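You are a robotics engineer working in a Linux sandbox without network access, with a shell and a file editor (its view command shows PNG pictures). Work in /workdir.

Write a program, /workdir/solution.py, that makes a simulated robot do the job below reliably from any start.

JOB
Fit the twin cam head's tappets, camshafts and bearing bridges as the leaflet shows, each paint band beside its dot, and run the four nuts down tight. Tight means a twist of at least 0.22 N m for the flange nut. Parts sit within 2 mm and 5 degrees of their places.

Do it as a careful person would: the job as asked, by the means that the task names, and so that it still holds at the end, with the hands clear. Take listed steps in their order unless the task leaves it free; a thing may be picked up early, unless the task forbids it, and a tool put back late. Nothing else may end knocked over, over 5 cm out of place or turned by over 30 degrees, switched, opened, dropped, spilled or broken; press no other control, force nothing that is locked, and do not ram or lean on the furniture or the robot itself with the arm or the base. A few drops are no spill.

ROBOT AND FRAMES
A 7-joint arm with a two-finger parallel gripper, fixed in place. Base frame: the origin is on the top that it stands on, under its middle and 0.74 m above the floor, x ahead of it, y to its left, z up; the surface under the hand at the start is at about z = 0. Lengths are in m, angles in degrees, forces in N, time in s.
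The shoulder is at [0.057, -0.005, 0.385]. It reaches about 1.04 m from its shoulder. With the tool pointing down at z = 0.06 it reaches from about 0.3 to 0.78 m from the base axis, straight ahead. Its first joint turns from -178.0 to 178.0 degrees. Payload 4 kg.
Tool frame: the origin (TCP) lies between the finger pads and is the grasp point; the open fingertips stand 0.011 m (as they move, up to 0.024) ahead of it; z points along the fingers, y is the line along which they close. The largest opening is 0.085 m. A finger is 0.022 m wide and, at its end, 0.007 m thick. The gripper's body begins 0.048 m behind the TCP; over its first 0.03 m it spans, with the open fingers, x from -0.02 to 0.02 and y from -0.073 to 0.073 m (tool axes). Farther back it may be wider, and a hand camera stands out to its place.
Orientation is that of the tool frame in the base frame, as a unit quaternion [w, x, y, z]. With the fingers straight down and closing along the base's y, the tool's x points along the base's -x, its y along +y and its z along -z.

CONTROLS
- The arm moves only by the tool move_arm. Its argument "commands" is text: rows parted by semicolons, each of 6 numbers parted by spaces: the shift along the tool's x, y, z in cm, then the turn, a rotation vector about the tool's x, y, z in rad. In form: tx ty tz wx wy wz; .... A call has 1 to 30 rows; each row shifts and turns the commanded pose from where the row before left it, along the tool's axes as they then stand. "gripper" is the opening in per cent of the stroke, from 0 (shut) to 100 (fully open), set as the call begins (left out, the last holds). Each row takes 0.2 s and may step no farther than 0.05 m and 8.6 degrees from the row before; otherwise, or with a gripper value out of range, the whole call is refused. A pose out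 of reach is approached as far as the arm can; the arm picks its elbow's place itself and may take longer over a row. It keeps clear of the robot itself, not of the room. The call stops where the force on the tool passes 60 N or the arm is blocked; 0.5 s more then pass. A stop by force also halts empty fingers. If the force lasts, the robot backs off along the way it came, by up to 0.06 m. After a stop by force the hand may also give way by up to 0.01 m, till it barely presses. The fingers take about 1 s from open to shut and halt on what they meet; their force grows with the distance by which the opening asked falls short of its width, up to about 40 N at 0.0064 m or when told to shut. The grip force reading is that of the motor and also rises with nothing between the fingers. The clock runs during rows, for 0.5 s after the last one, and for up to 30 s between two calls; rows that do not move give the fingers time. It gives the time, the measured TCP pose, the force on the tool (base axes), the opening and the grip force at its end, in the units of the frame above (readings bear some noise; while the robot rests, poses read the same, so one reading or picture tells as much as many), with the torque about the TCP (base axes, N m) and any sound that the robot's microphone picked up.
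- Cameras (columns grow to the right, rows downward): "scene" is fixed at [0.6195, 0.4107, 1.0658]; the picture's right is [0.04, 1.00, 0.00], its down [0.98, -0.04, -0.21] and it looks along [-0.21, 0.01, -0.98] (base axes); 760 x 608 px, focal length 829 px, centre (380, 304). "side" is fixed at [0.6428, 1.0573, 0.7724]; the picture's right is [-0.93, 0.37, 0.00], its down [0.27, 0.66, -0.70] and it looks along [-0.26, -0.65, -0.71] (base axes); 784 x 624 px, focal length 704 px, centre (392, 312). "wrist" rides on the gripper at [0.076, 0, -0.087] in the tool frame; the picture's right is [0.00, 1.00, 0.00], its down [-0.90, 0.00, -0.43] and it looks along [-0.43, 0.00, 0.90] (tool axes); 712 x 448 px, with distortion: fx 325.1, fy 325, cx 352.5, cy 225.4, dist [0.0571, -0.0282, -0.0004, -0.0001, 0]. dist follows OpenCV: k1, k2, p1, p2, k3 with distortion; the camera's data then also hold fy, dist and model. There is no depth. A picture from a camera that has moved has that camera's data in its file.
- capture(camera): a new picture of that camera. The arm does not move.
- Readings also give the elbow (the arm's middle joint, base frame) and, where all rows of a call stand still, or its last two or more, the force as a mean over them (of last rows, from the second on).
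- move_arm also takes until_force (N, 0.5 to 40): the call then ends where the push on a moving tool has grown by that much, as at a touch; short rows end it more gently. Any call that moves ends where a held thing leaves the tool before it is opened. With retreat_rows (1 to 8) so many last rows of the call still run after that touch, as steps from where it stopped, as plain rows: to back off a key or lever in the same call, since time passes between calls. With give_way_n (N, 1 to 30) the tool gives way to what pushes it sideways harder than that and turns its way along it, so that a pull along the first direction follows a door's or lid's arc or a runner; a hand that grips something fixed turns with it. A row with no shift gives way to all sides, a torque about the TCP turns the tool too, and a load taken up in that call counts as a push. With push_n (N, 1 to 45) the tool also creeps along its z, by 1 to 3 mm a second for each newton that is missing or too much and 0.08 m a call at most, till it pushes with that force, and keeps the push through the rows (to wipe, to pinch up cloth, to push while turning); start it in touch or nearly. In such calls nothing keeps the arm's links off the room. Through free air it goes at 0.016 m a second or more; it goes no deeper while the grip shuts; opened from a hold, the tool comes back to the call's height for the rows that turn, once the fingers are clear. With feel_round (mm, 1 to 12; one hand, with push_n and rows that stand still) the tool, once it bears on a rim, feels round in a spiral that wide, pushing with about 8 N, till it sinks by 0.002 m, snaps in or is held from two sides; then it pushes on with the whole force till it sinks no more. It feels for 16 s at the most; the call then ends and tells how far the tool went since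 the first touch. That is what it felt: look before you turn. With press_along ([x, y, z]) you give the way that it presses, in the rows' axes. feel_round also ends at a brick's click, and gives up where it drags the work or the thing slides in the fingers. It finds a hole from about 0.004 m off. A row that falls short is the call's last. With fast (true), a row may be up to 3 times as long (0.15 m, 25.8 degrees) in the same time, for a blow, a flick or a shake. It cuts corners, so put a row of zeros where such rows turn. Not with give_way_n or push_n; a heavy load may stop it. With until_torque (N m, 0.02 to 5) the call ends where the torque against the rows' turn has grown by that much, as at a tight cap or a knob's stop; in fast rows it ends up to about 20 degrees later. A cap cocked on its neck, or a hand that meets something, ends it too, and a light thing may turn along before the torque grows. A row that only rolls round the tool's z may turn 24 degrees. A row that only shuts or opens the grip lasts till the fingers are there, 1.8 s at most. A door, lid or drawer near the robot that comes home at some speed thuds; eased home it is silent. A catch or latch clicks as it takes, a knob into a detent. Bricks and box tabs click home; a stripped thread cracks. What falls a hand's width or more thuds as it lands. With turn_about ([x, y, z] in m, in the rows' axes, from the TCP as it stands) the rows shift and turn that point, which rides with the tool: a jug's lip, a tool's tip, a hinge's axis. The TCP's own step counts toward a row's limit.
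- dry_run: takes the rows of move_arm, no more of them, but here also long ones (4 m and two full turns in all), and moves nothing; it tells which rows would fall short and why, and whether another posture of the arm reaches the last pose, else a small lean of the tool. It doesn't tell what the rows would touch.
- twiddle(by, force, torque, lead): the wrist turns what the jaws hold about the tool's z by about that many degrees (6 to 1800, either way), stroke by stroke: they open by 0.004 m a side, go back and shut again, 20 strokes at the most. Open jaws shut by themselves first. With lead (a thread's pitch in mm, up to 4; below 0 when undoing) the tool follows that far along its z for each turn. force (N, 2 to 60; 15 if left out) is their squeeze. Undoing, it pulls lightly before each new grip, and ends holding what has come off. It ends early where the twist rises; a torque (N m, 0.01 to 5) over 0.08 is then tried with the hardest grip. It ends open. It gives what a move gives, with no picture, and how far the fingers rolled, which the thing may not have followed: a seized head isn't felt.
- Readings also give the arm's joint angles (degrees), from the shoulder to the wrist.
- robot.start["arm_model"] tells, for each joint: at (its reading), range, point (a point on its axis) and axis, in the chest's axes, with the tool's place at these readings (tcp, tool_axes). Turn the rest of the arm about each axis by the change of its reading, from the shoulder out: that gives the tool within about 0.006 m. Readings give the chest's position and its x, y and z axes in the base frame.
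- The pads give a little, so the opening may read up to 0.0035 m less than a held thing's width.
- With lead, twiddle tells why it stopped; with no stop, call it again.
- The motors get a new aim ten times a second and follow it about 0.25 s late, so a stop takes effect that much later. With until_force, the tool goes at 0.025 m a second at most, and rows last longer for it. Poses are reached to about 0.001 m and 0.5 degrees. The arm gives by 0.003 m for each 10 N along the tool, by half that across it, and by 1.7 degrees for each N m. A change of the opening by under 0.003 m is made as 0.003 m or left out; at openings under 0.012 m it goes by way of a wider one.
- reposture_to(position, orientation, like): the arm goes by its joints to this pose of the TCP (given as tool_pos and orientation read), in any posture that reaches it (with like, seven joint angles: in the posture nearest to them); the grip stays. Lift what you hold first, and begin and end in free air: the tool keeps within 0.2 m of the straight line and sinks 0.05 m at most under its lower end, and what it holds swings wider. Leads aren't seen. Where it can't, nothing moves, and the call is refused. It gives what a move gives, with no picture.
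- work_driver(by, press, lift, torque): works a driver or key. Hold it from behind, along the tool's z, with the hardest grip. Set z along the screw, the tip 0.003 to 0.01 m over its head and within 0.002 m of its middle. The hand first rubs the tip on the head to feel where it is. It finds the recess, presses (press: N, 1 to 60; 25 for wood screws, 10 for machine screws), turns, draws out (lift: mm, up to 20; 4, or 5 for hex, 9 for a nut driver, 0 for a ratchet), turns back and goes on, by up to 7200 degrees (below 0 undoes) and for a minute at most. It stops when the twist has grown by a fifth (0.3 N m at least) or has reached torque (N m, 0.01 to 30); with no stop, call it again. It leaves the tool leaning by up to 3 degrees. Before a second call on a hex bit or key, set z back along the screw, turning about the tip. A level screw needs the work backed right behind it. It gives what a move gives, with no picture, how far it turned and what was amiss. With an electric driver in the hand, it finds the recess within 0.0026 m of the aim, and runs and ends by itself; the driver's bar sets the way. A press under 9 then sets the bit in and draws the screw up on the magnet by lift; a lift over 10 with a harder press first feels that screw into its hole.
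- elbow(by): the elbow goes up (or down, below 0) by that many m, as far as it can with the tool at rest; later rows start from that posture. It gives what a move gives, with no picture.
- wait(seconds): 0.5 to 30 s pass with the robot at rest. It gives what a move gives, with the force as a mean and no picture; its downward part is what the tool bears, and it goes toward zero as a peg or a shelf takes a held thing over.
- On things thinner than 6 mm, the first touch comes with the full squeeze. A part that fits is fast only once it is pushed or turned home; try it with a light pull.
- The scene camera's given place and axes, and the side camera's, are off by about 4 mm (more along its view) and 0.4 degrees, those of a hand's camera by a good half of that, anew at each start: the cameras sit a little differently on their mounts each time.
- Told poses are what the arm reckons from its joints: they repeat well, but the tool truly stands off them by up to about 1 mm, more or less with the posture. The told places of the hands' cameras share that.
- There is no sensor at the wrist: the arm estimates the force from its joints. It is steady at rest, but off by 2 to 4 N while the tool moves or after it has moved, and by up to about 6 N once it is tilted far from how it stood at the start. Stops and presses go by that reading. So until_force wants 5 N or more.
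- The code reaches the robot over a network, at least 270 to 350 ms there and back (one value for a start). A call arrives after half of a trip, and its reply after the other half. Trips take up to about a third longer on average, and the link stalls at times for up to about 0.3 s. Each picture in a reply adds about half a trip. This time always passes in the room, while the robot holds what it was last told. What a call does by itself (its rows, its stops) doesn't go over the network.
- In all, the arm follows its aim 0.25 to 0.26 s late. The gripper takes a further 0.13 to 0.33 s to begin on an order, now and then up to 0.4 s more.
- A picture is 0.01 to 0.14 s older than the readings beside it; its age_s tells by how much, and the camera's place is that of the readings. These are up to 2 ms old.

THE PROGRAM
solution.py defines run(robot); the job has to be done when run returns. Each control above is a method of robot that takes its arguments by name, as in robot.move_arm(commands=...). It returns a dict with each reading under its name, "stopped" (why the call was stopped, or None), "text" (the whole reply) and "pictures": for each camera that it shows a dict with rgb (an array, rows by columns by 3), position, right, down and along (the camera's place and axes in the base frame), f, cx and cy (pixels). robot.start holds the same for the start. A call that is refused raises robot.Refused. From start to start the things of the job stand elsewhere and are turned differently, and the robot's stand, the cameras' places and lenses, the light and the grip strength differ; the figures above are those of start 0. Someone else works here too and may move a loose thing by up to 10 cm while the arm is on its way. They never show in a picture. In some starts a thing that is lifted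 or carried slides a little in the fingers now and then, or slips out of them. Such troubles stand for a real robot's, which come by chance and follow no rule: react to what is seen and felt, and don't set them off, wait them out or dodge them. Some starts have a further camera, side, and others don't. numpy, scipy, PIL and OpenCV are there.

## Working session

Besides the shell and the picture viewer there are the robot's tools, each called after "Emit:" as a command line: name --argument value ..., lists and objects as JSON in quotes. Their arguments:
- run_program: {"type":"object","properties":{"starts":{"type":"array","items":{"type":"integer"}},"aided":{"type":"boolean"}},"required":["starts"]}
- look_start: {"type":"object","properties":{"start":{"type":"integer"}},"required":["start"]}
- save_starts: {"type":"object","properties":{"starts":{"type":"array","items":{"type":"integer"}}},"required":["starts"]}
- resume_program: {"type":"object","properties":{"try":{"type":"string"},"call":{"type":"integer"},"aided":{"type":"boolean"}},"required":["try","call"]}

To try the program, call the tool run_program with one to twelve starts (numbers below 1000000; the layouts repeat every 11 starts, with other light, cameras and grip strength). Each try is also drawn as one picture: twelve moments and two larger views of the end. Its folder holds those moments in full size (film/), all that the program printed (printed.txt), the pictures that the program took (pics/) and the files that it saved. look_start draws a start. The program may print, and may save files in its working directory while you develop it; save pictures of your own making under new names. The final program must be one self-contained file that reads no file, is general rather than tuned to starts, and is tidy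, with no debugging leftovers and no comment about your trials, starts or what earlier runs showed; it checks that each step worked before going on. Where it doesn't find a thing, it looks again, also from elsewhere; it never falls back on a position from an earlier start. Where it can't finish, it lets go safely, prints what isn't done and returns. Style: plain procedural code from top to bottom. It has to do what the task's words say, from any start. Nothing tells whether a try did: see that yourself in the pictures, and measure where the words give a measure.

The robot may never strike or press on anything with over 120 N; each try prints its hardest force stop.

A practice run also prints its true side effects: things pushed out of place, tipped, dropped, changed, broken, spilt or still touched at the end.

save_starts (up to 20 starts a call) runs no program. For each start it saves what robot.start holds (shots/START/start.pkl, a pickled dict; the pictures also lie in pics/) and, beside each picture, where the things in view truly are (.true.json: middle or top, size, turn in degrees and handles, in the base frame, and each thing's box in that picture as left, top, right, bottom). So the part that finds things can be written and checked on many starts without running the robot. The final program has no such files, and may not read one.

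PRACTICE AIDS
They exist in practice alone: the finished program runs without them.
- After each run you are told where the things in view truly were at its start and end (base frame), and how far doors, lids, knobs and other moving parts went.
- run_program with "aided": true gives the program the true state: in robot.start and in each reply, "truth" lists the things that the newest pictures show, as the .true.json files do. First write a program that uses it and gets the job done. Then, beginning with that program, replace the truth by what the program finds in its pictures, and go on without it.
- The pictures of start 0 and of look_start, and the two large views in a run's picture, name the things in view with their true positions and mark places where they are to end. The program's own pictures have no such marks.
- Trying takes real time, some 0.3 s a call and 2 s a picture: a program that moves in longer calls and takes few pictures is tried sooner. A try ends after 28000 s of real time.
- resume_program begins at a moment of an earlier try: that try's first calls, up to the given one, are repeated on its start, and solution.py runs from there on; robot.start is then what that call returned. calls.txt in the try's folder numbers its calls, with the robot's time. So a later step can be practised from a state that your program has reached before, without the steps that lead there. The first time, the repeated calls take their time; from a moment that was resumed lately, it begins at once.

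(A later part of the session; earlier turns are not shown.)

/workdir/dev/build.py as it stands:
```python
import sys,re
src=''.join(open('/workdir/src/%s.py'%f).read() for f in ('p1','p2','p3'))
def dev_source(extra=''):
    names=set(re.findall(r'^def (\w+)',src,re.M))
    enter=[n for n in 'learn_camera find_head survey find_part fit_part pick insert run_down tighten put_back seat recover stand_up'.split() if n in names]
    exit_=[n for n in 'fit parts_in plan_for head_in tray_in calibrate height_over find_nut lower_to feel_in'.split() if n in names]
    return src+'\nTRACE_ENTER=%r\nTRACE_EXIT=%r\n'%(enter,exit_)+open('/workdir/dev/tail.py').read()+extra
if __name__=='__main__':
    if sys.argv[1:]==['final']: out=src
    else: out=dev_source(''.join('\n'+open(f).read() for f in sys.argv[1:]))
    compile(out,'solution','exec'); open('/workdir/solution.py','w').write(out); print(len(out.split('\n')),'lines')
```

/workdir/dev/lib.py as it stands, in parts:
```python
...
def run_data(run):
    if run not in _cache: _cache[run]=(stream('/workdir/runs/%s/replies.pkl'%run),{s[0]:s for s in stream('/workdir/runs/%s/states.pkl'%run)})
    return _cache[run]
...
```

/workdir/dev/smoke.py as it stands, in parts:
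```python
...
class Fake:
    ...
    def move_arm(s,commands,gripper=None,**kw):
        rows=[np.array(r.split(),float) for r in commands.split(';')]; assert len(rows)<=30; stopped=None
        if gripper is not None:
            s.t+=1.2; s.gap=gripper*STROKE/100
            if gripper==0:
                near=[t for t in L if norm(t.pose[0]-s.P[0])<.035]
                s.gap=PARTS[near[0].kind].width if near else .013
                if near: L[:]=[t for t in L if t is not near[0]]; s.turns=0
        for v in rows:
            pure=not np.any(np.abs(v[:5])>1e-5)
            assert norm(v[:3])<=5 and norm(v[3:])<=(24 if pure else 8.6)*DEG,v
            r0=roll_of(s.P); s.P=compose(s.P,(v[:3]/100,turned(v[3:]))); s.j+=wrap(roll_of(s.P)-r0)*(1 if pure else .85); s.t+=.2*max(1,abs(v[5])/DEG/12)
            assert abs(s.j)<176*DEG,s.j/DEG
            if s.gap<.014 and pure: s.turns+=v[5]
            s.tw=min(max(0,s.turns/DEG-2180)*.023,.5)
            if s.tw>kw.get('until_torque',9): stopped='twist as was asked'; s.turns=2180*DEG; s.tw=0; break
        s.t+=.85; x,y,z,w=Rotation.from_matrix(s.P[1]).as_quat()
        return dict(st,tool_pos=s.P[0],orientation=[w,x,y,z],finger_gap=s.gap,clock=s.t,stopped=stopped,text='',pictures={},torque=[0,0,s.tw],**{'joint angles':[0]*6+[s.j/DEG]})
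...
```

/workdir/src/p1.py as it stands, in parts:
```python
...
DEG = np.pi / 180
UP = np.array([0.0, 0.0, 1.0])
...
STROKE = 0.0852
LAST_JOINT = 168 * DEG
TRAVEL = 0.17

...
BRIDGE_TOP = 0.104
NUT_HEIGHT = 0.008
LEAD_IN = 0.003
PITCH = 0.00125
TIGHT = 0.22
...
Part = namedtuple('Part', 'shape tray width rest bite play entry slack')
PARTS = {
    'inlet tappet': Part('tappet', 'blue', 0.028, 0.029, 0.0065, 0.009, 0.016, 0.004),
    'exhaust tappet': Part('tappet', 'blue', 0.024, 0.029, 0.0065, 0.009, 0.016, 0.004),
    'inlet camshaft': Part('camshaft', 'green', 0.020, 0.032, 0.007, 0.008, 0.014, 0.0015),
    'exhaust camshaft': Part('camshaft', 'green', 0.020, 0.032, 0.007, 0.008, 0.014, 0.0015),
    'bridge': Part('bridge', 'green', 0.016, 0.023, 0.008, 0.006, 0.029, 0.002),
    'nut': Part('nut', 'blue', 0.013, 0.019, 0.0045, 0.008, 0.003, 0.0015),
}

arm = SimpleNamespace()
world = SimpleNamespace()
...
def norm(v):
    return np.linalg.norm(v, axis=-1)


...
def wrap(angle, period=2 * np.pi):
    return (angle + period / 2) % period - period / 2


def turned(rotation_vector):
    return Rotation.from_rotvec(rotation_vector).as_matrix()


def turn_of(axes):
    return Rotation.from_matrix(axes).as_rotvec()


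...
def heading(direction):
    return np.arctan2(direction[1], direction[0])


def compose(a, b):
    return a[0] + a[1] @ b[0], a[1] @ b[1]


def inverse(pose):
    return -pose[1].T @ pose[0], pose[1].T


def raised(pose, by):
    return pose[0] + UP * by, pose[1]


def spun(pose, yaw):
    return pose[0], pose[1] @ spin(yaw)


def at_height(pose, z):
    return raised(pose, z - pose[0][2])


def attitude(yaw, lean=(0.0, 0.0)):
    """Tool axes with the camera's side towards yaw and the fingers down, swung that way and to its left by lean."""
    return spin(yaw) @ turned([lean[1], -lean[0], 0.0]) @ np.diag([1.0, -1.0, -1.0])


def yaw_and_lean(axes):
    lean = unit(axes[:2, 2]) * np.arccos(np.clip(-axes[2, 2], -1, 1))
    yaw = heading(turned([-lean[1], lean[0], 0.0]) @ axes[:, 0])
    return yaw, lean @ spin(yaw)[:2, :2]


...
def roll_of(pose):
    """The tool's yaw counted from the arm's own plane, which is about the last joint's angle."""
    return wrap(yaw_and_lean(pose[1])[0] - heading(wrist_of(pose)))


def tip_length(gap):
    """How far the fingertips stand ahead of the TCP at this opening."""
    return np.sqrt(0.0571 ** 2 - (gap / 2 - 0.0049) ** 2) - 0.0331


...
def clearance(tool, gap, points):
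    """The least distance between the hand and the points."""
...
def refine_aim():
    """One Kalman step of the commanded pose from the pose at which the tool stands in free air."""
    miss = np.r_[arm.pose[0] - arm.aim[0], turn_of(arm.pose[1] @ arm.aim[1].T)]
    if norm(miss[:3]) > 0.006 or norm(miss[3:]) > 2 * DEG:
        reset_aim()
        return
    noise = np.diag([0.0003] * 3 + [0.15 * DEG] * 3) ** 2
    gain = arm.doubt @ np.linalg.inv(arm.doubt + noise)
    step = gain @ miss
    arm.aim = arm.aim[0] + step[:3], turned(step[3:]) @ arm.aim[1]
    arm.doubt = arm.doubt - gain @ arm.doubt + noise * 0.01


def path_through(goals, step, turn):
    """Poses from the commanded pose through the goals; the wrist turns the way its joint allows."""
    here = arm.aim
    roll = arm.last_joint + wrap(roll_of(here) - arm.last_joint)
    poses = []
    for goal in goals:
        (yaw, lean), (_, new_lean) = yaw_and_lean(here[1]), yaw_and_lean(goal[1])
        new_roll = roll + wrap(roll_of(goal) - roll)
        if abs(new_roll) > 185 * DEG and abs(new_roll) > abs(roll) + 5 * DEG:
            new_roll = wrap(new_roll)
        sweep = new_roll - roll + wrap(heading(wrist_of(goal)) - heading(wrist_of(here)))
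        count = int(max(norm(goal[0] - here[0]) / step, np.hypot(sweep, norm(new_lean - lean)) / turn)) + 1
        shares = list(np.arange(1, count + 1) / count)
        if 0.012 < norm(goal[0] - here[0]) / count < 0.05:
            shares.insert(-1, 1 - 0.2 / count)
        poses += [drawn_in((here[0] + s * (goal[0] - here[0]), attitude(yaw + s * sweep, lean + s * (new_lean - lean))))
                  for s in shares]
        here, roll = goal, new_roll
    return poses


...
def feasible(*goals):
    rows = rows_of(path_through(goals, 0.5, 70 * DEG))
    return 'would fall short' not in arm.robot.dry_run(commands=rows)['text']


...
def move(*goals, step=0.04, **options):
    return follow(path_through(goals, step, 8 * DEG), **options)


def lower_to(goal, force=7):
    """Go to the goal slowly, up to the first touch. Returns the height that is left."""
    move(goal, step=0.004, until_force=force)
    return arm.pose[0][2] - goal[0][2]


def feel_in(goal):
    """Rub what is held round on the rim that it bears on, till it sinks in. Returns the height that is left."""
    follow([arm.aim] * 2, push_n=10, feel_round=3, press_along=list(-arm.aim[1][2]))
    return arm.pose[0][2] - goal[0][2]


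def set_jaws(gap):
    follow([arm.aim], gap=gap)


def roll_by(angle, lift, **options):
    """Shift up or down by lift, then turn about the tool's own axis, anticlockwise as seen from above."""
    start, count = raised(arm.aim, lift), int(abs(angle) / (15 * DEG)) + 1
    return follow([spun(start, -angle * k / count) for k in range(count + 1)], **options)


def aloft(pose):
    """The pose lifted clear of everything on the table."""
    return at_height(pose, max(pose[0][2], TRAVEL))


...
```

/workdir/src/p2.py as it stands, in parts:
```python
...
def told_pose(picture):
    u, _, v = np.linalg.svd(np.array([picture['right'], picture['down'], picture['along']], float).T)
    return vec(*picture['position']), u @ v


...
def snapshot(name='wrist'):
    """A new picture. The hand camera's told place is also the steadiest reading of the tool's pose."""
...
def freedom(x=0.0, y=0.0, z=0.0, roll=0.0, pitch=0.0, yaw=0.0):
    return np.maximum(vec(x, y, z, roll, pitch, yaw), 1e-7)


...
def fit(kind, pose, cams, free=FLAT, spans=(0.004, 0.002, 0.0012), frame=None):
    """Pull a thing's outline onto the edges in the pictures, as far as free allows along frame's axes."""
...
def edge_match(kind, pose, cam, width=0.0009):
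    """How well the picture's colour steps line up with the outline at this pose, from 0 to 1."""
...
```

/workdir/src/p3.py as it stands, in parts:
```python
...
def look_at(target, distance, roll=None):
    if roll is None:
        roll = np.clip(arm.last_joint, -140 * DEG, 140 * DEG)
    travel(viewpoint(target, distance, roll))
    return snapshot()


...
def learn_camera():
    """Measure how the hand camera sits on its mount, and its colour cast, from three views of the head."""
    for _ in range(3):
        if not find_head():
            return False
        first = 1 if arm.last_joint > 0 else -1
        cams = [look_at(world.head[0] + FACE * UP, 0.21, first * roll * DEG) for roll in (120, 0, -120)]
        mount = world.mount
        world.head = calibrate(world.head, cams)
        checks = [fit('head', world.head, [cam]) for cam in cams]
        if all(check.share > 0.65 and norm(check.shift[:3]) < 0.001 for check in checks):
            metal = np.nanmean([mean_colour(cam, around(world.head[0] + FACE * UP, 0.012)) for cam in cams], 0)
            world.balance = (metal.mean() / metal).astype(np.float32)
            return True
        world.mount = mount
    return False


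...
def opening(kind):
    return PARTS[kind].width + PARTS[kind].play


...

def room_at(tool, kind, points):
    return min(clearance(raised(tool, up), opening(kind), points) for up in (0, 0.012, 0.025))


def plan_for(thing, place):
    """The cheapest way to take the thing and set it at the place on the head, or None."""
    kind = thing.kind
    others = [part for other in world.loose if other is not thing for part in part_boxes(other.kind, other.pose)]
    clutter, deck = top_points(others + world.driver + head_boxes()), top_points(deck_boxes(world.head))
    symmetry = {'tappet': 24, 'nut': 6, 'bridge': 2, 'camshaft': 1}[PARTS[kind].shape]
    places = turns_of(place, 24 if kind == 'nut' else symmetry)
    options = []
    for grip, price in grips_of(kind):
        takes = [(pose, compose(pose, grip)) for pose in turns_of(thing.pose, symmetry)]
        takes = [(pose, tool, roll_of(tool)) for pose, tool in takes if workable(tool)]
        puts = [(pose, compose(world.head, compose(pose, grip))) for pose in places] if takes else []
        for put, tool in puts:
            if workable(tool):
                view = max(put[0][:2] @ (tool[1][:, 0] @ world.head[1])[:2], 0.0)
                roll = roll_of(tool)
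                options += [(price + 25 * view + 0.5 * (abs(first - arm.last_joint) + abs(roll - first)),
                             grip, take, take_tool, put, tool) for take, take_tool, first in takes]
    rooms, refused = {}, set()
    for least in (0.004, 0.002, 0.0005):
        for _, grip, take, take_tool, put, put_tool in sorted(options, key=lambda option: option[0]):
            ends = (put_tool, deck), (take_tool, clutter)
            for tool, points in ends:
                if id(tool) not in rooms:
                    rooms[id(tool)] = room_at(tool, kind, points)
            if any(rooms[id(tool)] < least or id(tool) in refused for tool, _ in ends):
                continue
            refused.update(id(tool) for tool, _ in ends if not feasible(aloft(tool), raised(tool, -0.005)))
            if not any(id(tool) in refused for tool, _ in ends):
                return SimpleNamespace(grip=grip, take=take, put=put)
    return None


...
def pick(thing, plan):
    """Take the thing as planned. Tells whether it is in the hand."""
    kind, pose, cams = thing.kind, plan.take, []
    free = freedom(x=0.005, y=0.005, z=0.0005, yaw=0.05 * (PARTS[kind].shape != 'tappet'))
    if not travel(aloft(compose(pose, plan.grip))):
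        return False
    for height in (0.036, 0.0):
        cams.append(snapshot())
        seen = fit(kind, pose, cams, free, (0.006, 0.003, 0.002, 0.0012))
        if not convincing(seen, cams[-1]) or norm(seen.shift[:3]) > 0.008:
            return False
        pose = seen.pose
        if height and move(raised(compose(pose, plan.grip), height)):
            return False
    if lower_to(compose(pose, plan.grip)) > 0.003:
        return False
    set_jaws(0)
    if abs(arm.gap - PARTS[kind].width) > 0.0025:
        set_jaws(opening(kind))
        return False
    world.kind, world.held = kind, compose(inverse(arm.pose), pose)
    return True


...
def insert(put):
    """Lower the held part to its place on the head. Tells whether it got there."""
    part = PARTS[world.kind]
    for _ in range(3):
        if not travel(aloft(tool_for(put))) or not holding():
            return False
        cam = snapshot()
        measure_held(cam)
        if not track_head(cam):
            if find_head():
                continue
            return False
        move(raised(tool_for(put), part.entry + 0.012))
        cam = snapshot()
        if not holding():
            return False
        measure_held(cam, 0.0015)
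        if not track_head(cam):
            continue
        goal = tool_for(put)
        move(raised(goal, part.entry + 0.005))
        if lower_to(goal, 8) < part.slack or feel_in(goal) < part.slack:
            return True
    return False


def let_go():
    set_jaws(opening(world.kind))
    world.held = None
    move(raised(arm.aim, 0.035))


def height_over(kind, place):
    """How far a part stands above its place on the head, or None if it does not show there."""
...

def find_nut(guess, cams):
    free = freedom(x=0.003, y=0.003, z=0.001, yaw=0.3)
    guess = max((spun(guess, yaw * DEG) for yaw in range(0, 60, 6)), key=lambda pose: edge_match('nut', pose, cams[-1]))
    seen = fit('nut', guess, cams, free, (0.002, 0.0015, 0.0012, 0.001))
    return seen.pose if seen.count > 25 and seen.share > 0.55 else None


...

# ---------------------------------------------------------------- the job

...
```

View /workdir/w/a.png

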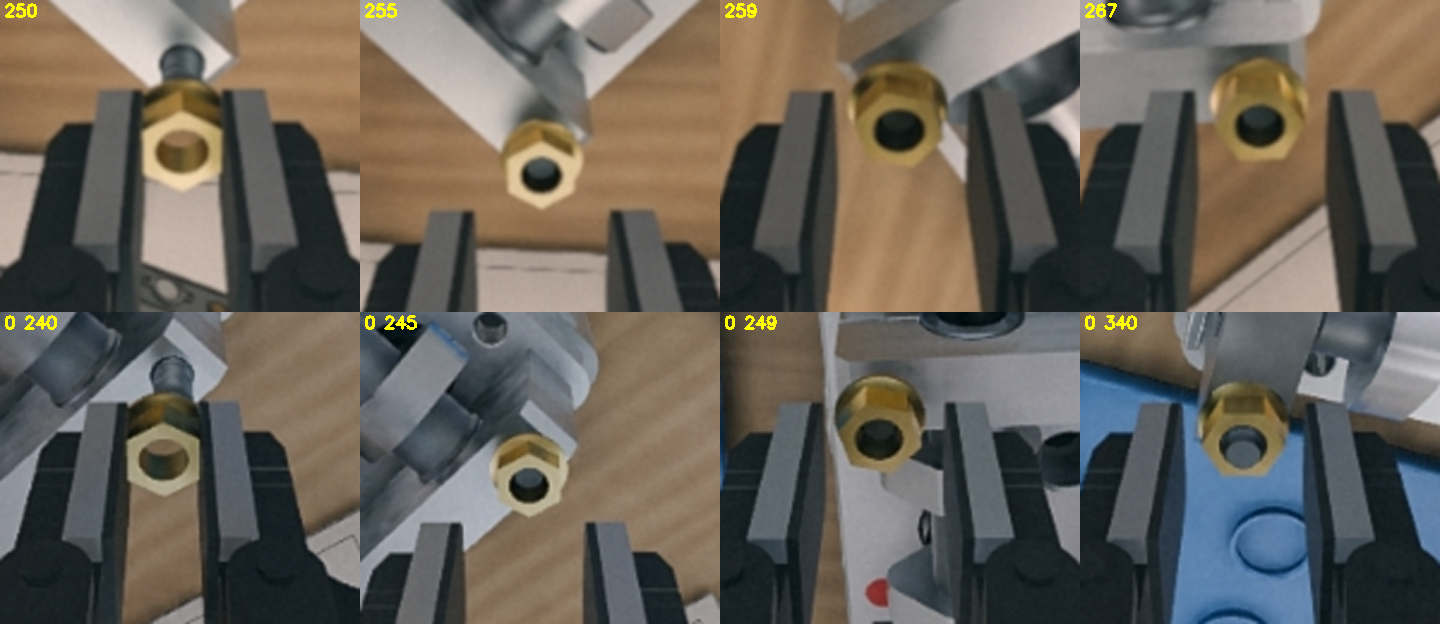

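```bash
cd /workdir && cat > w/t18.py <<'EOF'
exec(open('/workdir/dev/lib.py').read())
import sys
for run in sys.argv[1:]:
    R=run_data(run)[0]; tot=0; prev=None
    for n,(name,kw,r) in enumerate(R):
        if name!='move_arm': continue
        w,x,y,z=r['orientation']; yaw=yaw_and_lean(Rotation.from_quat([x,y,z,w]).as_matrix())[0]/DEG
        if 'until_torque' in kw:
            rows=np.array([q.split() for q in kw['commands'].split(';')],float); want=rows[:,5].sum()/DEG
            d=(prev-yaw)%360 if want>2 else 0
            tot+=d*(r['finger_gap']>.01); print(n,'asked %.0f did %.0f total %.0f'%(want,d,tot),'gap %.1f'%(r['finger_gap']*1e3),'T %.2f (before %.2f)'%(r['torque'][2],pt),(r['stopped'] or '')[:60])
        if 'until_force' in kw: tot=0
        prev=yaw; pt=r['torque'][2]
EOF
python3 w/t18.py 015_start0 015_start7
```

```text
253 asked 22 did 23 total 23 gap 12.7 T 0.00 (before -0.10) 
262 asked 4 did 4 total 27 gap 12.7 T 0.03 (before -0.07) 
270 asked 287 did 288 total 315 gap 12.7 T -0.04 (before 0.01) 
279 asked 43 did 43 total 358 gap 12.7 T -0.02 (before 0.02) 
287 asked 274 did 274 total 632 gap 12.7 T -0.01 (before 0.07) 
295 asked 297 did 297 total 929 gap 12.7 T 0.06 (before 0.05) 
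303 asked 307 did 307 total 1235 gap 12.7 T 0.11 (before 0.01) 
311 asked 302 did 302 total 1537 gap 12.7 T 0.02 (before 0.05) 
319 asked 302 did 301 total 1839 gap 12.7 T -0.01 (before -0.04) 
327 asked 298 did 298 total 2137 gap 12.7 T 0.01 (before -0.02) 
335 asked 301 did 22 total 2159 gap 13.3 T -0.08 (before -0.01) stopped in row 4: the torque grew by the amount asked; the c
379 asked 295 did 296 total 296 gap 12.7 T -0.10 (before 0.04) 
387 asked 295 did 295 total 591 gap 12.7 T -0.06 (before 0.08) 
395 asked 299 did 299 total 890 gap 12.7 T -0.05 (before -0.04) 
403 asked 301 did 301 total 1191 gap 12.7 T -0.02 (before 0.04) 
411 asked 299 did 135 total 1326 gap 12.7 T -0.10 (before -0.09) stopped in row 12: the torque grew by the amount asked; the 
260 asked 285 did 286 total 286 gap 12.8 T 0.21 (before 0.20) 
269 asked 28 did 28 total 286 gap 0.0 T 0.02 (before 0.02) 
277 asked 295 did 295 total 580 gap 12.8 T 0.05 (before -0.02) 
285 asked 305 did 305 total 886 gap 12.8 T 0.07 (before 0.13) 
293 asked 300 did 300 total 1186 gap 12.8 T 0.06 (before 0.08) 
301 asked 299 did 299 total 1485 gap 12.8 T 0.13 (before 0.14) 
309 asked 301 did 68 total 1485 gap 0.0 T 0.09 (before 0.07) stopped in row 7: the held thing left the tool; the commande
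```

```bash
cd /workdir && grep -E "^  #(30[1-9]|31[0-7]) t|fit find_nut" runs/015_start7/log.txt | tail -18 | cut -c1-210; python3 - <<'EOF'
exec(open('/workdir/dev/lib.py').read())
R=run_data('015_start9')[0]
print(R[252][2]['text']); print(R[261][2]['text'])
R=run_data('015_start0')[0]
print(R[335][2]['text']); print(R[48][2]['text'])
EOF
```

```text
  < fit find_nut {nut <[243.7 434.4 118.5] y3.0> n101 s0.94 m0.75 d[ 0.  -0.3 -0.6] [0.  0.  3.5]}
  < fit find_nut {nut <[243.7 434.6 117.2] y177.6> n101 s0.94 m0.75 d[ 0.  -0.2 -0.4] [-0.  -0.  -0.3]}
  < fit find_nut {nut <[243.6 434.6 116.3] y-2.6> n100 s0.93 m0.76 d[-0.1 -0.  -0.1] [0.  0.  0.1]}
  #301 t493.1 21r <[243.9 434.6 134.8] y-61.7 l[-0.2  0.1]> e[ 0.3  0.  -0.5] F[-1.5  1.   2.2] T0.13 g12.8/33 j7 -94 until_torque=0.2000 
  #302 t495.0 1r <[243.9 434.6 134.8] y-61.6 l[-0.2  0.1]> e[ 0.3  0.  -0.5] F[-1.6  1.2  1.8] T0.15 g21.2/0 j7 -94 gap=0.0210 
  #303 t496.1 1r <[243.7 434.5 139.3] y-61.6 l[-0.2  0.1]> e[ 0.1 -0.1 -0. ] F[-1.7  0.8  1.2] T0.05 g21.2/0 j7 -94  
  #305 t501.0 17r <[243.5 434.8 139.4] y170.7 l[ 0.  -0.2]> e[-0.   0.3  0.1] F[-3.1  0.2  1.8] T-0.02 g21.2/0 j7 79  
  < fit find_nut {nut <[243.4 434.5 115.6] y178.0> n101 s0.94 m0.75 d[0.1 0.  0. ] [-0.  -0.  -2.4]}
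  #307 t504.4 9r <[243.7 434.  135.9] y-121.9 l[-0.1 -0.2]> e[ 0.3 -0.5  0.4] F[-2.6 -0.2  1.9] T0.04 g21.2/0 j7 133  
  #308 t506.1 1r <[243.5 434.1 135.7] y-122.0 l[-0.1 -0.2]> e[ 0.1 -0.4  0.2] F[-3.5 -0.3  2.8] T0.07 g12.8/33 j7 133 gap=0 
  #309 t508.4 22r <[245.3 435.5 138.2] y170.1 l[-0.1  0.2]> e[1.9 1.  3.7] F[-1.5 -1.   3.1] T0.09 g0.0/25 j7 80 until_torque=0.2000 stopped in row 7: the held thing left the tool; the commanded pose is now the
  #310 t510.2 1r <[245.3 435.4 138.2] y170.2 l[-0.1  0.2]> e[ 0.  -0.1  0. ] F[-2.4 -0.8  2. ] T0.01 g20.9/0 j7 80 gap=0.0210 
  #311 t511.3 1r <[245.3 435.4 142.3] y170.1 l[-0.2  0.1]> e[ 0.  -0.1  0.1] F[-1.8  0.3  1.6] T0.02 g20.9/0 j7 80  
  #313 t514.4 8r <[245.6 436.2 142.4] y80.0 l[-0.2 -0.3]> e[ 0.3  0.4 -0. ] F[-2.7  0.3  0.5] T0.10 g20.9/0 j7 12  
  < fit find_nut {nut <[243.8 434.7 115.2] y131.4> n99 s0.96 m0.82 d[-0.1 -0.4 -0.2] [0.  0.  0.4]}
  #315 t516.4 2r <[244.1 434.5 134.7] y71.2 l[ 0.1 -0.1]> e[ 0.3 -0.2 -0.4] F[-2.9  0.5  2.3] T0.22 g20.9/0 j7 6  
  #316 t517.9 1r <[243.7 434.8 134.9] y71.3 l[ 0.2 -0.1]> e[-0.1  0.1 -0.2] F[-4.3  0.5  2. ] T0.19 g12.8/33 j7 6 gap=0 
  #317 t519.2 2r <[243.7 434.8 134.9] y68.5 l[0.2 0. ]> e[-0.1  0.1 -0.2] F[-3.5  1.3  2.1] T0.19 g12.8/33 j7 4  
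clock: 372.7
tool_pos: [0.3781, -0.0542, 0.1401]
orientation: [-0.003, 0.907, 0.422, 0.001]
wrist_force: [0.1, -3.6, -10.3]
torque: [-0.04, 0.05, 0.19]
finger_gap: 0.0127
gripper_force: 36.0
joint angles: [-20.5, 32.1, -13.6, 128.8, 19.2, 21.0, 40.8]
elbow: [0.2659, -0.0831, 0.742]
joints allow a turn about the tool's z of: [310.0, -190.0]
chest position: [-0.0, -0.0, 0.385]
chest axes: [[1.0, 0.0, 0.0], [0.0, 1.0, 0.0], [0.0, 0.0, 1.0]]
clock: 384.4
tool_pos: [0.3778, -0.0541, 0.1436]
orientation: [0.002, 0.112, 0.994, -0.001]
wrist_force: [-1.4, -0.4, 0.4]
mean force: [-1.01, 0.71, 2.49]
torque: [0.07, -0.19, -0.07]
finger_gap: 0.0
gripper_force: 25.6
joint angles: [-41.3, 39.3, -44.0, 128.2, 53.8, 33.2, 122.8]
elbow: [0.253, -0.1792, 0.713]
joints allow a turn about the tool's z of: [360.0, -70.0]
chest position: [-0.0, -0.0, 0.385]
chest axes: [[1.0, 0.0, 0.0], [0.0, 1.0, 0.0], [0.0, 0.0, 1.0]]
stopped in row 1: the held thing left the tool; the commanded pose is now the measured one
clock: 589.8
tool_pos: [0.3168, 0.2974, 0.1323]
orientation: [0.001, -0.209, 0.978, 0.001]
wrist_force: [1.0, 0.4, 0.1]
torque: [0.04, 0.04, -0.08]
finger_gap: 0.0133
gripper_force: 40.0
joint angles: [25.7, 42.2, -33.8, 115.8, 41.4, 34.3, 116.1]
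elbow: [0.3151, 0.1159, 0.6989]
joints allow a turn about the tool's z of: [360.0, -80.0]
chest position: [-0.0, 0.0, 0.3848]
chest axes: [[1.0, 0.0, 0.0], [0.0, 1.0, 0.0], [0.0, 0.0, 1.0]]
stopped in row 4: the torque grew by the amount asked; the commanded pose is now the measured one
clock: 82.7
tool_pos: [0.3716, 0.3863, 0.0873]
orientation: [-0.012, 0.995, 0.102, 0.001]
wrist_force: [0.9, -0.9, 0.3]
mean force: [-0.55, -0.31, 6.19]
torque: [0.01, 0.19, 0.04]
finger_gap: 0.0279
gripper_force: 39.4
joint angles: [47.5, 49.4, -4.7, 97.6, 5.1, 32.1, -43.1]
elbow: [0.2801, 0.2311, 0.6589]
joints allow a turn about the tool's z of: [190.0, -270.0]
the tool went since the first touch: [-0.0008, -0.0038, 0.0]
chest position: [-0.0, 0.0, 0.3848]
chest axes: [[1.0, 0.0, 0.0], [0.0, 1.0, 0.0], [0.0, 0.0, 1.0]]
stopped in row 2: it sank and bears again, or is held from two sides; the commanded pose is now the measured one
```

```bash
cd /workdir && cat > w/t19.py <<'EOF'
exec(open('/workdir/dev/lib.py').read())
import sys
def series(run):
    R,S=run_data(run); cam=list(S.values())[0][2]['camera']
    st=R[0][2]; p=st['pictures']['wrist']; aim=compose(told_pose(p),inverse(cam)); out=[]; seg=0; dist=0; rot=0
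    for n,(name,kw,r) in enumerate(R):
        if name=='move_arm':
            for v in np.array([q.split() for q in kw['commands'].split(';')],float):
                aim=compose(aim,(v[:3]/100,turned(v[3:]))); dist+=norm(v[:3])/100; rot+=norm(v[3:])
            if r['stopped'] or 'push_n' in kw: aim=None; break
        elif name=='capture' and 'wrist' in r['pictures']:
            pose=compose(told_pose(r['pictures']['wrist']),inverse(cam))
            out.append((n,dist,rot,pose[0]-aim[0],turn_of(pose[1]@aim[1].T),pose[0])); dist=rot=0
    return out
for run in sys.argv[1:]:
    o=series(run); print(run,len(o))
    for n,d,ro,e,w,p in o[:44]: print(n,'d%.0f r%.0f'%(d*1e3,ro/DEG),(e*1e3).round(1),(w/DEG).round(2),(p*1e3).round(0))
EOF
python3 w/t19.py 014_start6
```

```text
014_start6 180
3 d350 r16 [ 0.3 -0.1  0.5] [-0.22  0.03 -0.13] [346. 417. 247.]
5 d73 r21 [-0.  -0.1  0.8] [ 0.1  -0.04 -0.02] [370. 412. 179.]
7 d36 r120 [0.  0.4 1.1] [ 0.04  0.13 -0.02] [338. 397. 179.]
9 d36 r120 [0.7 0.3 1.2] [ 0.1   0.16 -0.04] [342. 433. 179.]
12 d318 r61 [-0.3 -0.3  1.3] [-0.07  0.04 -0.16] [ 34. 394. 253.]
14 d615 r71 [-0.   0.1  0.2] [0.12 0.07 0.25] [648. 363. 253.]
19 d112 r75 [ 0.4  0.  -0. ] [0.03 0.22 0.05] [607. 300. 170.]
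21 d88 r0 [0.5 0.9 0.3] [0.02 0.27 0.  ] [607. 301.  82.]
25 d362 r159 [ 0.2 -0.1 -0.4] [ 0.14 -0.17  0.14] [413. 361. 169.]
27 d54 r0 [-0.1  0.1  0.1] [ 0.   -0.11  0.13] [414. 361. 115.]
32 d63 r0 [-0.4  0.1 -0.1] [ 0.18 -0.01  0.1 ] [413. 361. 122.]
36 d292 r54 [-0.1  1.1 -0.2] [-0.01 -0.09  0.31] [653. 318. 170.]
38 d88 r0 [-0.2  0.7 -0.8] [-0.05 -0.05  0.38] [654. 317.  81.]
42 d444 r24 [-0.   0.  -0.5] [ 0.29 -0.03  0.03] [376. 376. 169.]
44 d55 r0 [-0.3 -0.4 -1. ] [-0.02  0.11  0.14] [376. 376. 114.]
49 d63 r0 [-0.3  0.5 -0.2] [-0.    0.09  0.21] [376. 376. 122.]
53 d375 r54 [ 0.1  1.3 -0.8] [-0.02  0.13  0.24] [700. 333. 169.]
55 d88 r0 [-0.   1.2 -0.9] [-0.03  0.17  0.26] [701. 332.  82.]
59 d553 r24 [-0.1 -0.9 -0.3] [-0.09  0.15  0.05] [313. 399. 170.]
61 d54 r0 [-0.4 -0.9  0.1] [-0.22  0.11  0.06] [312. 399. 116.]
66 d63 r0 [-0.3 -1.1  0.6] [ 0.17 -0.11  0.28] [312. 399. 124.]
71 d483 r219 [-0.2  0.8 -0.6] [-0.18  0.19  0.42] [745. 346. 170.]
73 d88 r0 [-0.6  1.7 -0.4] [-0.19  0.19  0.42] [745. 346.  82.]
77 d632 r99 [ 0.1 -0.6  0.8] [-0.11  0.21  0.13] [278. 414. 171.]
79 d54 r0 [-0.4 -0.2  0.4] [0.01 0.26 0.25] [277. 415. 116.]
84 d63 r0 [0.  0.5 0.9] [-0.05  0.3   0.02] [277. 416. 124.]
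89 d364 r24 [0.1 1.  0.6] [0.05 0.21 0.19] [588. 353. 171.]
91 d88 r0 [-0.2  1.5  0.1] [0.06 0.18 0.17] [588. 353.  82.]
95 d326 r159 [-0.6 -0.   0.2] [0.14 0.16 0.23] [433. 412. 170.]
97 d53 r0 [-0.7  0.3  0.3] [-0.01  0.15  0.45] [434. 413. 117.]
102 d63 r0 [-0.6  0.5  1.2] [0.01 0.11 0.2 ] [434. 413. 124.]
106 d252 r54 [-0.3  1.3  0.6] [0.09 0.34 0.36] [635. 369. 171.]
108 d88 r0 [-0.5  1.7  0.2] [0.09 0.31 0.42] [636. 369.  82.]
112 d407 r24 [-1.   0.5  1. ] [0.   0.02 0.12] [395. 429. 170.]
114 d53 r0 [-1.1 -0.   1. ] [-0.03 -0.03  0.17] [395. 428. 117.]
119 d63 r0 [-1.2  0.1  1.1] [0.26 0.19 0.26] [396. 428. 124.]
123 d335 r114 [-0.5  2.4  0.3] [-0.09  0.26  0.37] [681. 386. 170.]
125 d88 r0 [-0.5  2.4 -0.4] [-0.13  0.26  0.43] [681. 385.  82.]
129 d516 r9 [-1.  -0.6  1. ] [0.31 0.28 0.31] [331. 453. 170.]
131 d54 r0 [-0.7 -0.5  0.6] [0.32 0.3  0.15] [331. 453. 116.]
136 d63 r0 [-1.2 -0.6  0.7] [0.33 0.29 0.64] [331. 453. 123.]
140 d446 r145 [-1.1  2.  -0.1] [0.09 0.07 0.57] [726. 396. 170.]
142 d88 r0 [-1.1  2.5 -0.7] [0.11 0.08 0.55] [726. 396.  82.]
146 d593 r84 [-1.2 -0.7  0.5] [0.12 0.21 0.28] [298. 464. 170.]
```

```bash
cd /workdir && python3 - <<'EOF'
p=open('src/p1.py').read()
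p=p.replace("LAST_JOINT = 168 * DEG\n","ROLL = 170 * DEG\nRELEASE = 0.0045\n")
p=p.replace("""    'inlet camshaft': Part('camshaft', 'green', 0.020, 0.032, 0.007, 0.008, 0.014, 0.0015),
    'exhaust camshaft': Part('camshaft', 'green', 0.020, 0.032, 0.007, 0.008, 0.014, 0.0015),
    'bridge': Part('bridge', 'green', 0.016, 0.023, 0.008, 0.006, 0.029, 0.002),
    'nut': Part('nut', 'blue', 0.013, 0.019, 0.0045, 0.008, 0.003, 0.0015),
""","""    'inlet camshaft': Part('camshaft', 'green', 0.020, 0.032, 0.007, 0.008, 0.014, 0.0025),
    'exhaust camshaft': Part('camshaft', 'green', 0.020, 0.032, 0.007, 0.008, 0.014, 0.0025),
    'bridge': Part('bridge', 'green', 0.016, 0.023, 0.008, 0.008, 0.029, 0.003),
    'nut': Part('nut', 'blue', 0.013, 0.019, 0.0052, 0.008, 0.003, 0.0018),
""")
p=p.replace("    arm.doubt = arm.doubt - gain @ arm.doubt + noise * 0.01\n","    arm.doubt = arm.doubt - gain @ arm.doubt + np.diag([0.00018] * 3 + [0.02 * DEG] * 3) ** 2\n")
p=p.replace('''def path_through(goals, step, turn):
    """Poses from the commanded pose through the goals; the wrist turns the way its joint allows."""
    here = arm.aim
    roll = arm.last_joint + wrap(roll_of(here) - arm.last_joint)
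    poses = []
''','''def wrist_roll():
    """The roll of the commanded pose; the last joint tells which way round the wrist is wound."""
    return arm.last_joint + wrap(roll_of(arm.aim) - arm.last_joint)


def path_through(goals, step, turn):
    """Poses from the commanded pose through the goals; the wrist turns the way its joint allows."""
    here, roll, poses = arm.aim, wrist_roll(), []
''')
p=p.replace('''    """The tool's yaw counted from the arm's own plane, which is about the last joint's angle."""''','''    """The tool's yaw counted from the arm's own plane."""''')
open('src/p1.py','w').write(p)

p=open('src/p3.py').read()
p=p.replace("roll = np.clip(arm.last_joint, -140 * DEG, 140 * DEG)","roll = np.clip(wrist_roll(), -140 * DEG, 140 * DEG)")
p=p.replace("first = 1 if arm.last_joint > 0 else -1","first = 1 if wrist_roll() > 0 else -1")
p=p.replace("""def room_at(tool, kind, points):
    return min(clearance(raised(tool, up), opening(kind), points) for up in (0, 0.012, 0.025))""","""def room_at(tool, gap, points):
    return min(clearance(raised(tool, up), gap, points) for up in (0, 0.012, 0.025))""")
p=p.replace("    options = []\n    for grip, price","    options, now = [], wrist_roll()\n    for grip, price")
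p=p.replace("abs(first - arm.last_joint)","abs(first - now)")
p=p.replace("""            ends = (put_tool, deck), (take_tool, clutter)
            for tool, points in ends:
                if id(tool) not in rooms:
                    rooms[id(tool)] = room_at(tool, kind, points)
            if any(rooms[id(tool)] < least or id(tool) in refused for tool, _ in ends):
                continue
            refused.update(id(tool) for tool, _ in ends if not feasible(aloft(tool), raised(tool, -0.005)))
            if not any(id(tool) in refused for tool, _ in ends):""","""            ends = put_tool, take_tool
            for tool, gap, points in zip(ends, (PARTS[kind].width + RELEASE, opening(kind)), (deck, clutter)):
                if id(tool) not in rooms:
                    rooms[id(tool)] = room_at(tool, gap, points)
            if any(rooms[id(tool)] < least or id(tool) in refused for tool in ends):
                continue
            refused.update(id(tool) for tool in ends if not feasible(aloft(tool), raised(tool, -0.005)))
            if not any(id(tool) in refused for tool in ends):""")
p=p.replace("""        pose = seen.pose
        if height and move""","""        pose = at_height(seen.pose, pose[0][2]) if abs(seen.shift[2]) < 0.002 else seen.pose
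        if height and move""")
p=p.replace("if lower_to(goal, 8) < part.slack or feel_in(goal) < part.slack:","if lower_to(goal, 8) < part.slack or lower_to(goal, 18) < part.slack or feel_in(goal) < part.slack:")
p=p.replace("""def let_go():
    set_jaws(opening(world.kind))""","""def let_go():
    set_jaws(PARTS[world.kind].width + RELEASE)""")
old=p[p.index("def find_nut("):p.index("# ---------------------------------------------------------------- the job")]
new='''def find_nut(guess):
    """Where the nut stands on its stud and how its flats are turned, or None."""
    cam = snapshot()
    guess = max((spun(guess, yaw * DEG) for yaw in range(0, 60, 6)), key=lambda pose: edge_match('nut', pose, cam))
    seen = fit('nut', guess, [cam], freedom(x=0.003, y=0.003, yaw=0.3), (0.003, 0.002, 0.0012, 0.001))
    return seen.pose if seen.count > 20 and seen.share > 0.6 else None


def grip_on(nut):
    """The tool's pose on two flats of the nut, with the wrist wound back for a stroke."""
    yaw = yaw_and_lean(arm.aim[1])[0] + ROLL - wrist_roll()
    yaw -= (yaw - heading(nut[1][:, 0])) % (60 * DEG)
    return nut[0] + UP * (tip_length(PARTS['nut'].width) - PARTS['nut'].bite), attitude(yaw)


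def on_flats():
    return 0.012 < arm.gap < 0.0138


def tighten():
    """Turn on by small steps till the nut resists so hard that its corners spread the jaws."""
    for _ in range(10):
        if on_flats() and wrist_roll() > -ROLL - 10 * DEG:
            roll_by(-4 * DEG, 0)
    return arm.gap > 0.012 and not on_flats()


def run_down(place):
    """Turn the nut down its stud, stroke by stroke, and tighten it. Tells whether it is tight."""
    nut, deeper, tight = compose(world.head, place), 0.0, False
    seat = BRIDGE_TOP + NUT_HEIGHT
    for _ in range(18):
        roll_by(wrap(roll_of(grip_on(nut))) - wrist_roll(), 0.005)
        nut = find_nut(nut)
        if nut is None:
            return False
        move(raised(grip_on(nut), -deeper))
        set_jaws(0)
        if on_flats():
            before = wrist_roll()
            tight = roll_by(-ROLL - before, -0.001, until_torque=0.22) and tighten()
            angle = wrist_roll() - before
            nut = spun(at_height(nut, max(nut[0][2] + PITCH * angle / (2 * np.pi), seat)), angle)
        if not tight and not on_flats():
            deeper += 0.0008 if arm.gap < 0.012 else -0.0008
        set_jaws(opening('nut'))
        if tight:
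            break
    world.fitted[-1] = 'nut', at_height(place, nut[0][2])
    move(raised(arm.aim, 0.035))
    return tight


'''
p=p.replace(old,new)
open('src/p3.py','w').write(p)
p=open('dev/smoke.py').read()
p=p.replace("if s.tw>kw.get('until_torque',9): stopped='twist as was asked'; s.turns=2180*DEG; s.tw=0; break","if s.gap<.0135 and s.turns>2200*DEG: s.gap=.014\n            if s.tw>kw.get('until_torque',9): stopped='twist as was asked'; s.turns=2180*DEG; s.tw=0; s.gap=.013; break")
open('dev/smoke.py','w').write(p)
EOF
python3 dev/smoke.py 2 && grep -A32 "> run_down" w/smoke/log.txt | head -34| cut -c1-180;  tail -3 w/smoke/log.txt | cut -c1-200
```

```text
Traceback (most recent call last):
  File "solution", line 1268, in run
  File "solution", line 1183, in run
  File "solution", line 1167, in do_job
  File "solution", line 1255, in g
  File "solution", line 1129, in run_down
  File "solution", line 348, in roll_by
  File "solution", line 1236, in follow
  File "solution", line 305, in follow
  File "solution", line 1225, in call
  File "/workdir/dev/smoke.py", line 42, in move_arm
    assert abs(s.j)<176*DEG,s.j/DEG
           ^^^^^^^^^^^^^^^^
AssertionError: -180.3644413414767

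robot time 550, calls 321, pics 87, real 4
> run_down <[-102.5  -47.3  120. ] y0.0>
  #246 t375.9 2r <[452.6 338.9 178.8] y169.0 l[0. 0.]> e[ 0.  0. -0.] F[0. 0. 0.] T0.00 g17.5/0 j7 126  
  #247 pic wrist settle[-0.  0.  0.] e[0. 0. 0.]
  < fit g {nut <[453.9 338.9 120. ] y176.4> n30 s0.56 m0.16 d[-1.3  0.2  0. ] [ -0.   -0.  -10.6]}
  < find_nut  <[452.6 338.9 120. ] y-173.0>
  #248 t378.1 4r <[452.6 338.9 138.8] y-173.0 l[0. 0.]> e[-0. -0.  0.] F[0. 0. 0.] T0.00 g17.5/0 j7 142  
  #249 t380.3 1r <[452.6 338.9 138.8] y-173.0 l[0. 0.]> e[-0. -0.  0.] F[0. 0. 0.] T0.00 g13.0/0 j7 142 gap=0 
  #250 t386.7 23r <[452.6 338.9 137.8] y-129.2 l[0. 0.]> e[-0. -0.  0.] F[0. 0. 0.] T0.00 g13.0/0 j7 -174 until_torque=0.2200 
  #251 t388.9 1r <[452.6 338.9 137.8] y-129.2 l[0. 0.]> e[-0. -0.  0.] F[0. 0. 0.] T0.00 g21.0/0 j7 -174 gap=0.0210 
  #252 t395.0 22r <[452.6 338.9 142.8] y170.8 l[0. 0.]> e[-0. -0.  0.] F[0. 0. 0.] T0.00 g21.0/0 j7 126  
  #253 pic wrist settle[-0.  0.  0.] e[-0. -0.  0.]
  < fit g {nut <[451.7 338.3 118.9] y-73.4> n24 s0.45 m0.14 d[ 0.3 -1.  -0. ] [0.  0.  1.8]}
  < find_nut  <[452.6 338.9 118.9] y-75.2>
  #254 t396.6 1r <[452.6 338.9 137.7] y164.8 l[0. 0.]> e[-0. -0.  0.] F[0. 0. 0.] T0.00 g21.0/0 j7 120  
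  #255 t398.8 1r <[452.6 338.9 137.7] y164.8 l[0. 0.]> e[-0. -0.  0.] F[0. 0. 0.] T0.00 g13.0/0 j7 120 gap=0 
  #256 t404.8 21r <[452.6 338.9 136.7] y-129.2 l[0. 0.]> e[-0. -0.  0.] F[0. 0. 0.] T0.00 g13.0/0 j7 -174 until_torque=0.2200 
  #257 t407.0 1r <[452.6 338.9 136.7] y-129.2 l[0. 0.]> e[-0. -0.  0.] F[0. 0. 0.] T0.00 g21.0/0 j7 -174 gap=0.0210 
  #258 t413.1 22r <[452.6 338.9 141.7] y170.8 l[0. 0.]> e[-0. -0.  0.] F[0. 0. 0.] T0.00 g21.0/0 j7 126  
  #259 pic wrist settle[-0.  0.  0.] e[-0.  0.  0.]
  < fit g {nut <[451.5 338.1 117.9] y33.8> n23 s0.43 m0.16 d[-1.3  0.3 -0. ] [  0.   0. -11.]}
  < find_nut  <[452.6 338.9 117.9] y44.8>
  #260 t414.7 1r <[452.6 338.9 136.7] y164.8 l[0. 0.]> e[-0. -0. -0.] F[0. 0. 0.] T0.00 g21.0/0 j7 121  
  #261 t416.9 1r <[452.6 338.9 136.7] y164.8 l[0. 0.]> e[-0. -0. -0.] F[0. 0. 0.] T0.00 g13.0/0 j7 121 gap=0 
  #262 t422.9 21r <[452.6 338.9 135.7] y-129.2 l[0. 0.]> e[-0. -0. -0.] F[0. 0. 0.] T0.00 g13.0/0 j7 -173 until_torque=0.2200 
  #263 t425.1 1r <[452.6 338.9 135.7] y-129.2 l[0. 0.]> e[-0. -0. -0.] F[0. 0. 0.] T0.00 g21.0/0 j7 -173 gap=0.0210 
  #264 t431.2 22r <[452.6 338.9 140.7] y170.8 l[0. 0.]> e[-0.  0. -0.] F[0. 0. 0.] T0.00 g21.0/0 j7 127  
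  #265 pic wrist settle[-0.  0.  0.] e[-0.  0. -0.]
  < fit g {nut <[451.5 338.1 116.9] y153.8> n23 s0.43 m0.16 d[ 0.9  1.  -0. ] [ -0.  -0. -11.]}
  < find_nut  <[452.6 338.9 116.9] y164.8>
  #266 t432.8 1r <[452.6 338.9 135.6] y164.8 l[0. 0.]> e[-0. -0. -0.] F[0. 0. 0.] T0.00 g21.0/0 j7 122  
  #267 t435.0 1r <[452.6 338.9 135.6] y164.8 l[0. 0.]> e[-0. -0. -0.] F[0. 0. 0.] T0.00 g13.0/0 j7 122 gap=0 
  #268 t441.0 21r <[452.6 338.9 134.6] y-129.2 l[0. 0.]> e[-0. -0. -0.] F[0. 0. 0.] T0.00 g13.0/0 j7 -172 until_torque=0.2200 
  #269 t443.2 1r <[452.6 338.9 134.6] y-129.2 l[0. 0.]> e[-0. -0. -0.] F[0. 0. 0.] T0.00 g21.0/0 j7 -172 gap=0.0210 
--
AssertionError: -180.3644413414767

END mount [0. 0. 0.] [0. 0. 0.] balance [100. 100. 100.]
```

```bash
cd /workdir && python3 - <<'EOF'
p=open('src/p3.py').read()
old=p[p.index("def on_flats("):p.index("# ---------------------------------------------------------------- the job")]
new='''def on_flats():
    return abs(arm.gap - 0.0129) < 0.0009


def stroke():
    """Turn the gripped nut as far as the wrist goes. Tells whether it resisted till its corners spread the jaws."""
    if roll_by(-ROLL - wrist_roll(), -0.001, until_torque=0.22):
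        for _ in range(10):
            if on_flats() and wrist_roll() > -ROLL - 10 * DEG:
                roll_by(-4 * DEG, 0)
    return not on_flats() and arm.gap > PARTS['nut'].width


def run_down(place):
    """Turn the nut down its stud, stroke by stroke, and tighten it. Tells whether it is tight."""
    nut, deeper, tight = compose(world.head, place), 0.0, False
    for _ in range(18):
        roll_by(roll_of(grip_on(nut)) - wrist_roll(), 0.005)
        nut = find_nut(nut)
        if nut is None:
            return False
        move(raised(grip_on(nut), -deeper))
        set_jaws(0)
        if on_flats():
            before = wrist_roll()
            tight = stroke()
            angle = wrist_roll() - before
            nut = spun(at_height(nut, max(nut[0][2] + PITCH * angle / (2 * np.pi), NUT_TOP)), angle)
        if not tight and not on_flats():
            deeper += 0.0008 if arm.gap < PARTS['nut'].width else -0.0008
        set_jaws(opening('nut'))
        if tight:
            break
    move(raised(arm.aim, 0.035))
    world.fitted[-1] = 'nut', at_height(place, nut[0][2])
    height_over('nut', at_height(compose(inverse(world.head), nut), NUT_TOP))
    return tight


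'''
p=p.replace(old,new)
open('src/p3.py','w').write(p)
p=open('src/p1.py').read()
p=p.replace("NUT_HEIGHT = 0.008\n","NUT_HEIGHT = 0.008\nNUT_TOP = BRIDGE_TOP + NUT_HEIGHT\n")
open('src/p1.py','w').write(p)
p=open('dev/smoke.py').read()
p=p.replace("*(1 if pure else .85)","*.75")
open('dev/smoke.py','w').write(p)
EOF
python3 dev/smoke.py 2 && tail -22 w/smoke/log.txt | cut -c1-200; python3 dev/build.py
```

```text
robot time 1042, calls 521, pics 124, real 5
  #507 t1022.4 21r <[233.4 285.1 136.6] y-171.3 l[ 0. -0.]> e[-0.  0.  0.] F[0. 0. 0.] T0.00 g21.0/0 j7 129  
  #508 pic wrist settle[-0.  0.  0.] e[-0.  0.  0.]
  < fit g {nut <[232.6 284.4 112.8] y-59.2> n23 s0.43 m0.16 d[ 0.2 -1.  -0. ] [ 0.   0.  -1.9]}
  < find_nut  <[233.4 285.1 112.8] y-57.3>
  #509 t1024.0 1r <[233.4 285.1 131.6] y-177.3 l[ 0. -0.]> e[-0.  0.  0.] F[0. 0. 0.] T0.00 g21.0/0 j7 125  
  #510 t1026.3 1r <[233.4 285.1 131.6] y-177.3 l[ 0. -0.]> e[-0.  0.  0.] F[0. 0. 0.] T0.00 g13.0/0 j7 125 gap=0 
  #511 t1029.3 21r <[233.4 285.1 130.6] y65.1 l[0. 0.]> e[-0.  0.  0.] F[0. 0. 0.] T0.00 g13.0/0 j7 37 until_torque=0.2200 
  #512 t1030.5 2r <[233.4 285.1 130.6] y61.1 l[0. 0.]> e[0. 0. 0.] F[0. 0. 0.] T0.09 g13.0/0 j7 34  
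  #513 t1031.8 2r <[233.4 285.1 130.6] y57.1 l[0. 0.]> e[0. 0. 0.] F[0. 0. 0.] T0.18 g13.0/0 j7 31  
  #514 t1033.0 2r <[233.4 285.1 130.6] y53.1 l[0. 0.]> e[0. 0. 0.] F[0. 0. 0.] T0.28 g13.0/0 j7 28  
  #515 t1034.3 2r <[233.4 285.1 130.6] y49.1 l[-0.  0.]> e[0. 0. 0.] F[0. 0. 0.] T0.37 g13.0/0 j7 25  
  #516 t1035.5 2r <[233.4 285.1 130.6] y45.1 l[-0.  0.]> e[0. 0. 0.] F[0. 0. 0.] T0.46 g13.0/0 j7 22  
  #517 t1036.8 2r <[233.4 285.1 130.6] y41.1 l[-0.  0.]> e[0. 0. 0.] F[0. 0. 0.] T0.50 g14.0/0 j7 19  
  #518 t1039.0 1r <[233.4 285.1 130.6] y41.1 l[-0.  0.]> e[0. 0. 0.] F[0. 0. 0.] T0.50 g21.0/0 j7 19 gap=0.0210 
  #519 t1040.3 2r <[233.4 285.1 165.6] y41.1 l[-0.  0.]> e[0. 0. 0.] F[0. 0. 0.] T0.50 g21.0/0 j7 19  
  #520 pic wrist settle[-0.  0.  0.] e[0. 0. 0.]
  < fit g {head <[343. 312.  -0.] y169.0> n18 s0.15 m0.10 d[-0. -0. -0.] [ 0.  0. -0.]}
  < fit g {nut <[233.4 285.  109. ] y178.6> n33 s0.61 m0.16 d[-0.1  0.1 -3. ] [-0.   0.  17.5]}
  < height_over  0.0000
< run_down  True
#521 t1042.5 4r <[233.4 285.1 250. ] y41.1 l[-0.  0.]> e[ 0. -0. -0.] F[0. 0. 0.] T0.50 g21.0/0 j7 19  
END mount [0. 0. 0.] [0. 0. 0.] balance [100. 100. 100.]
1275 lines
```

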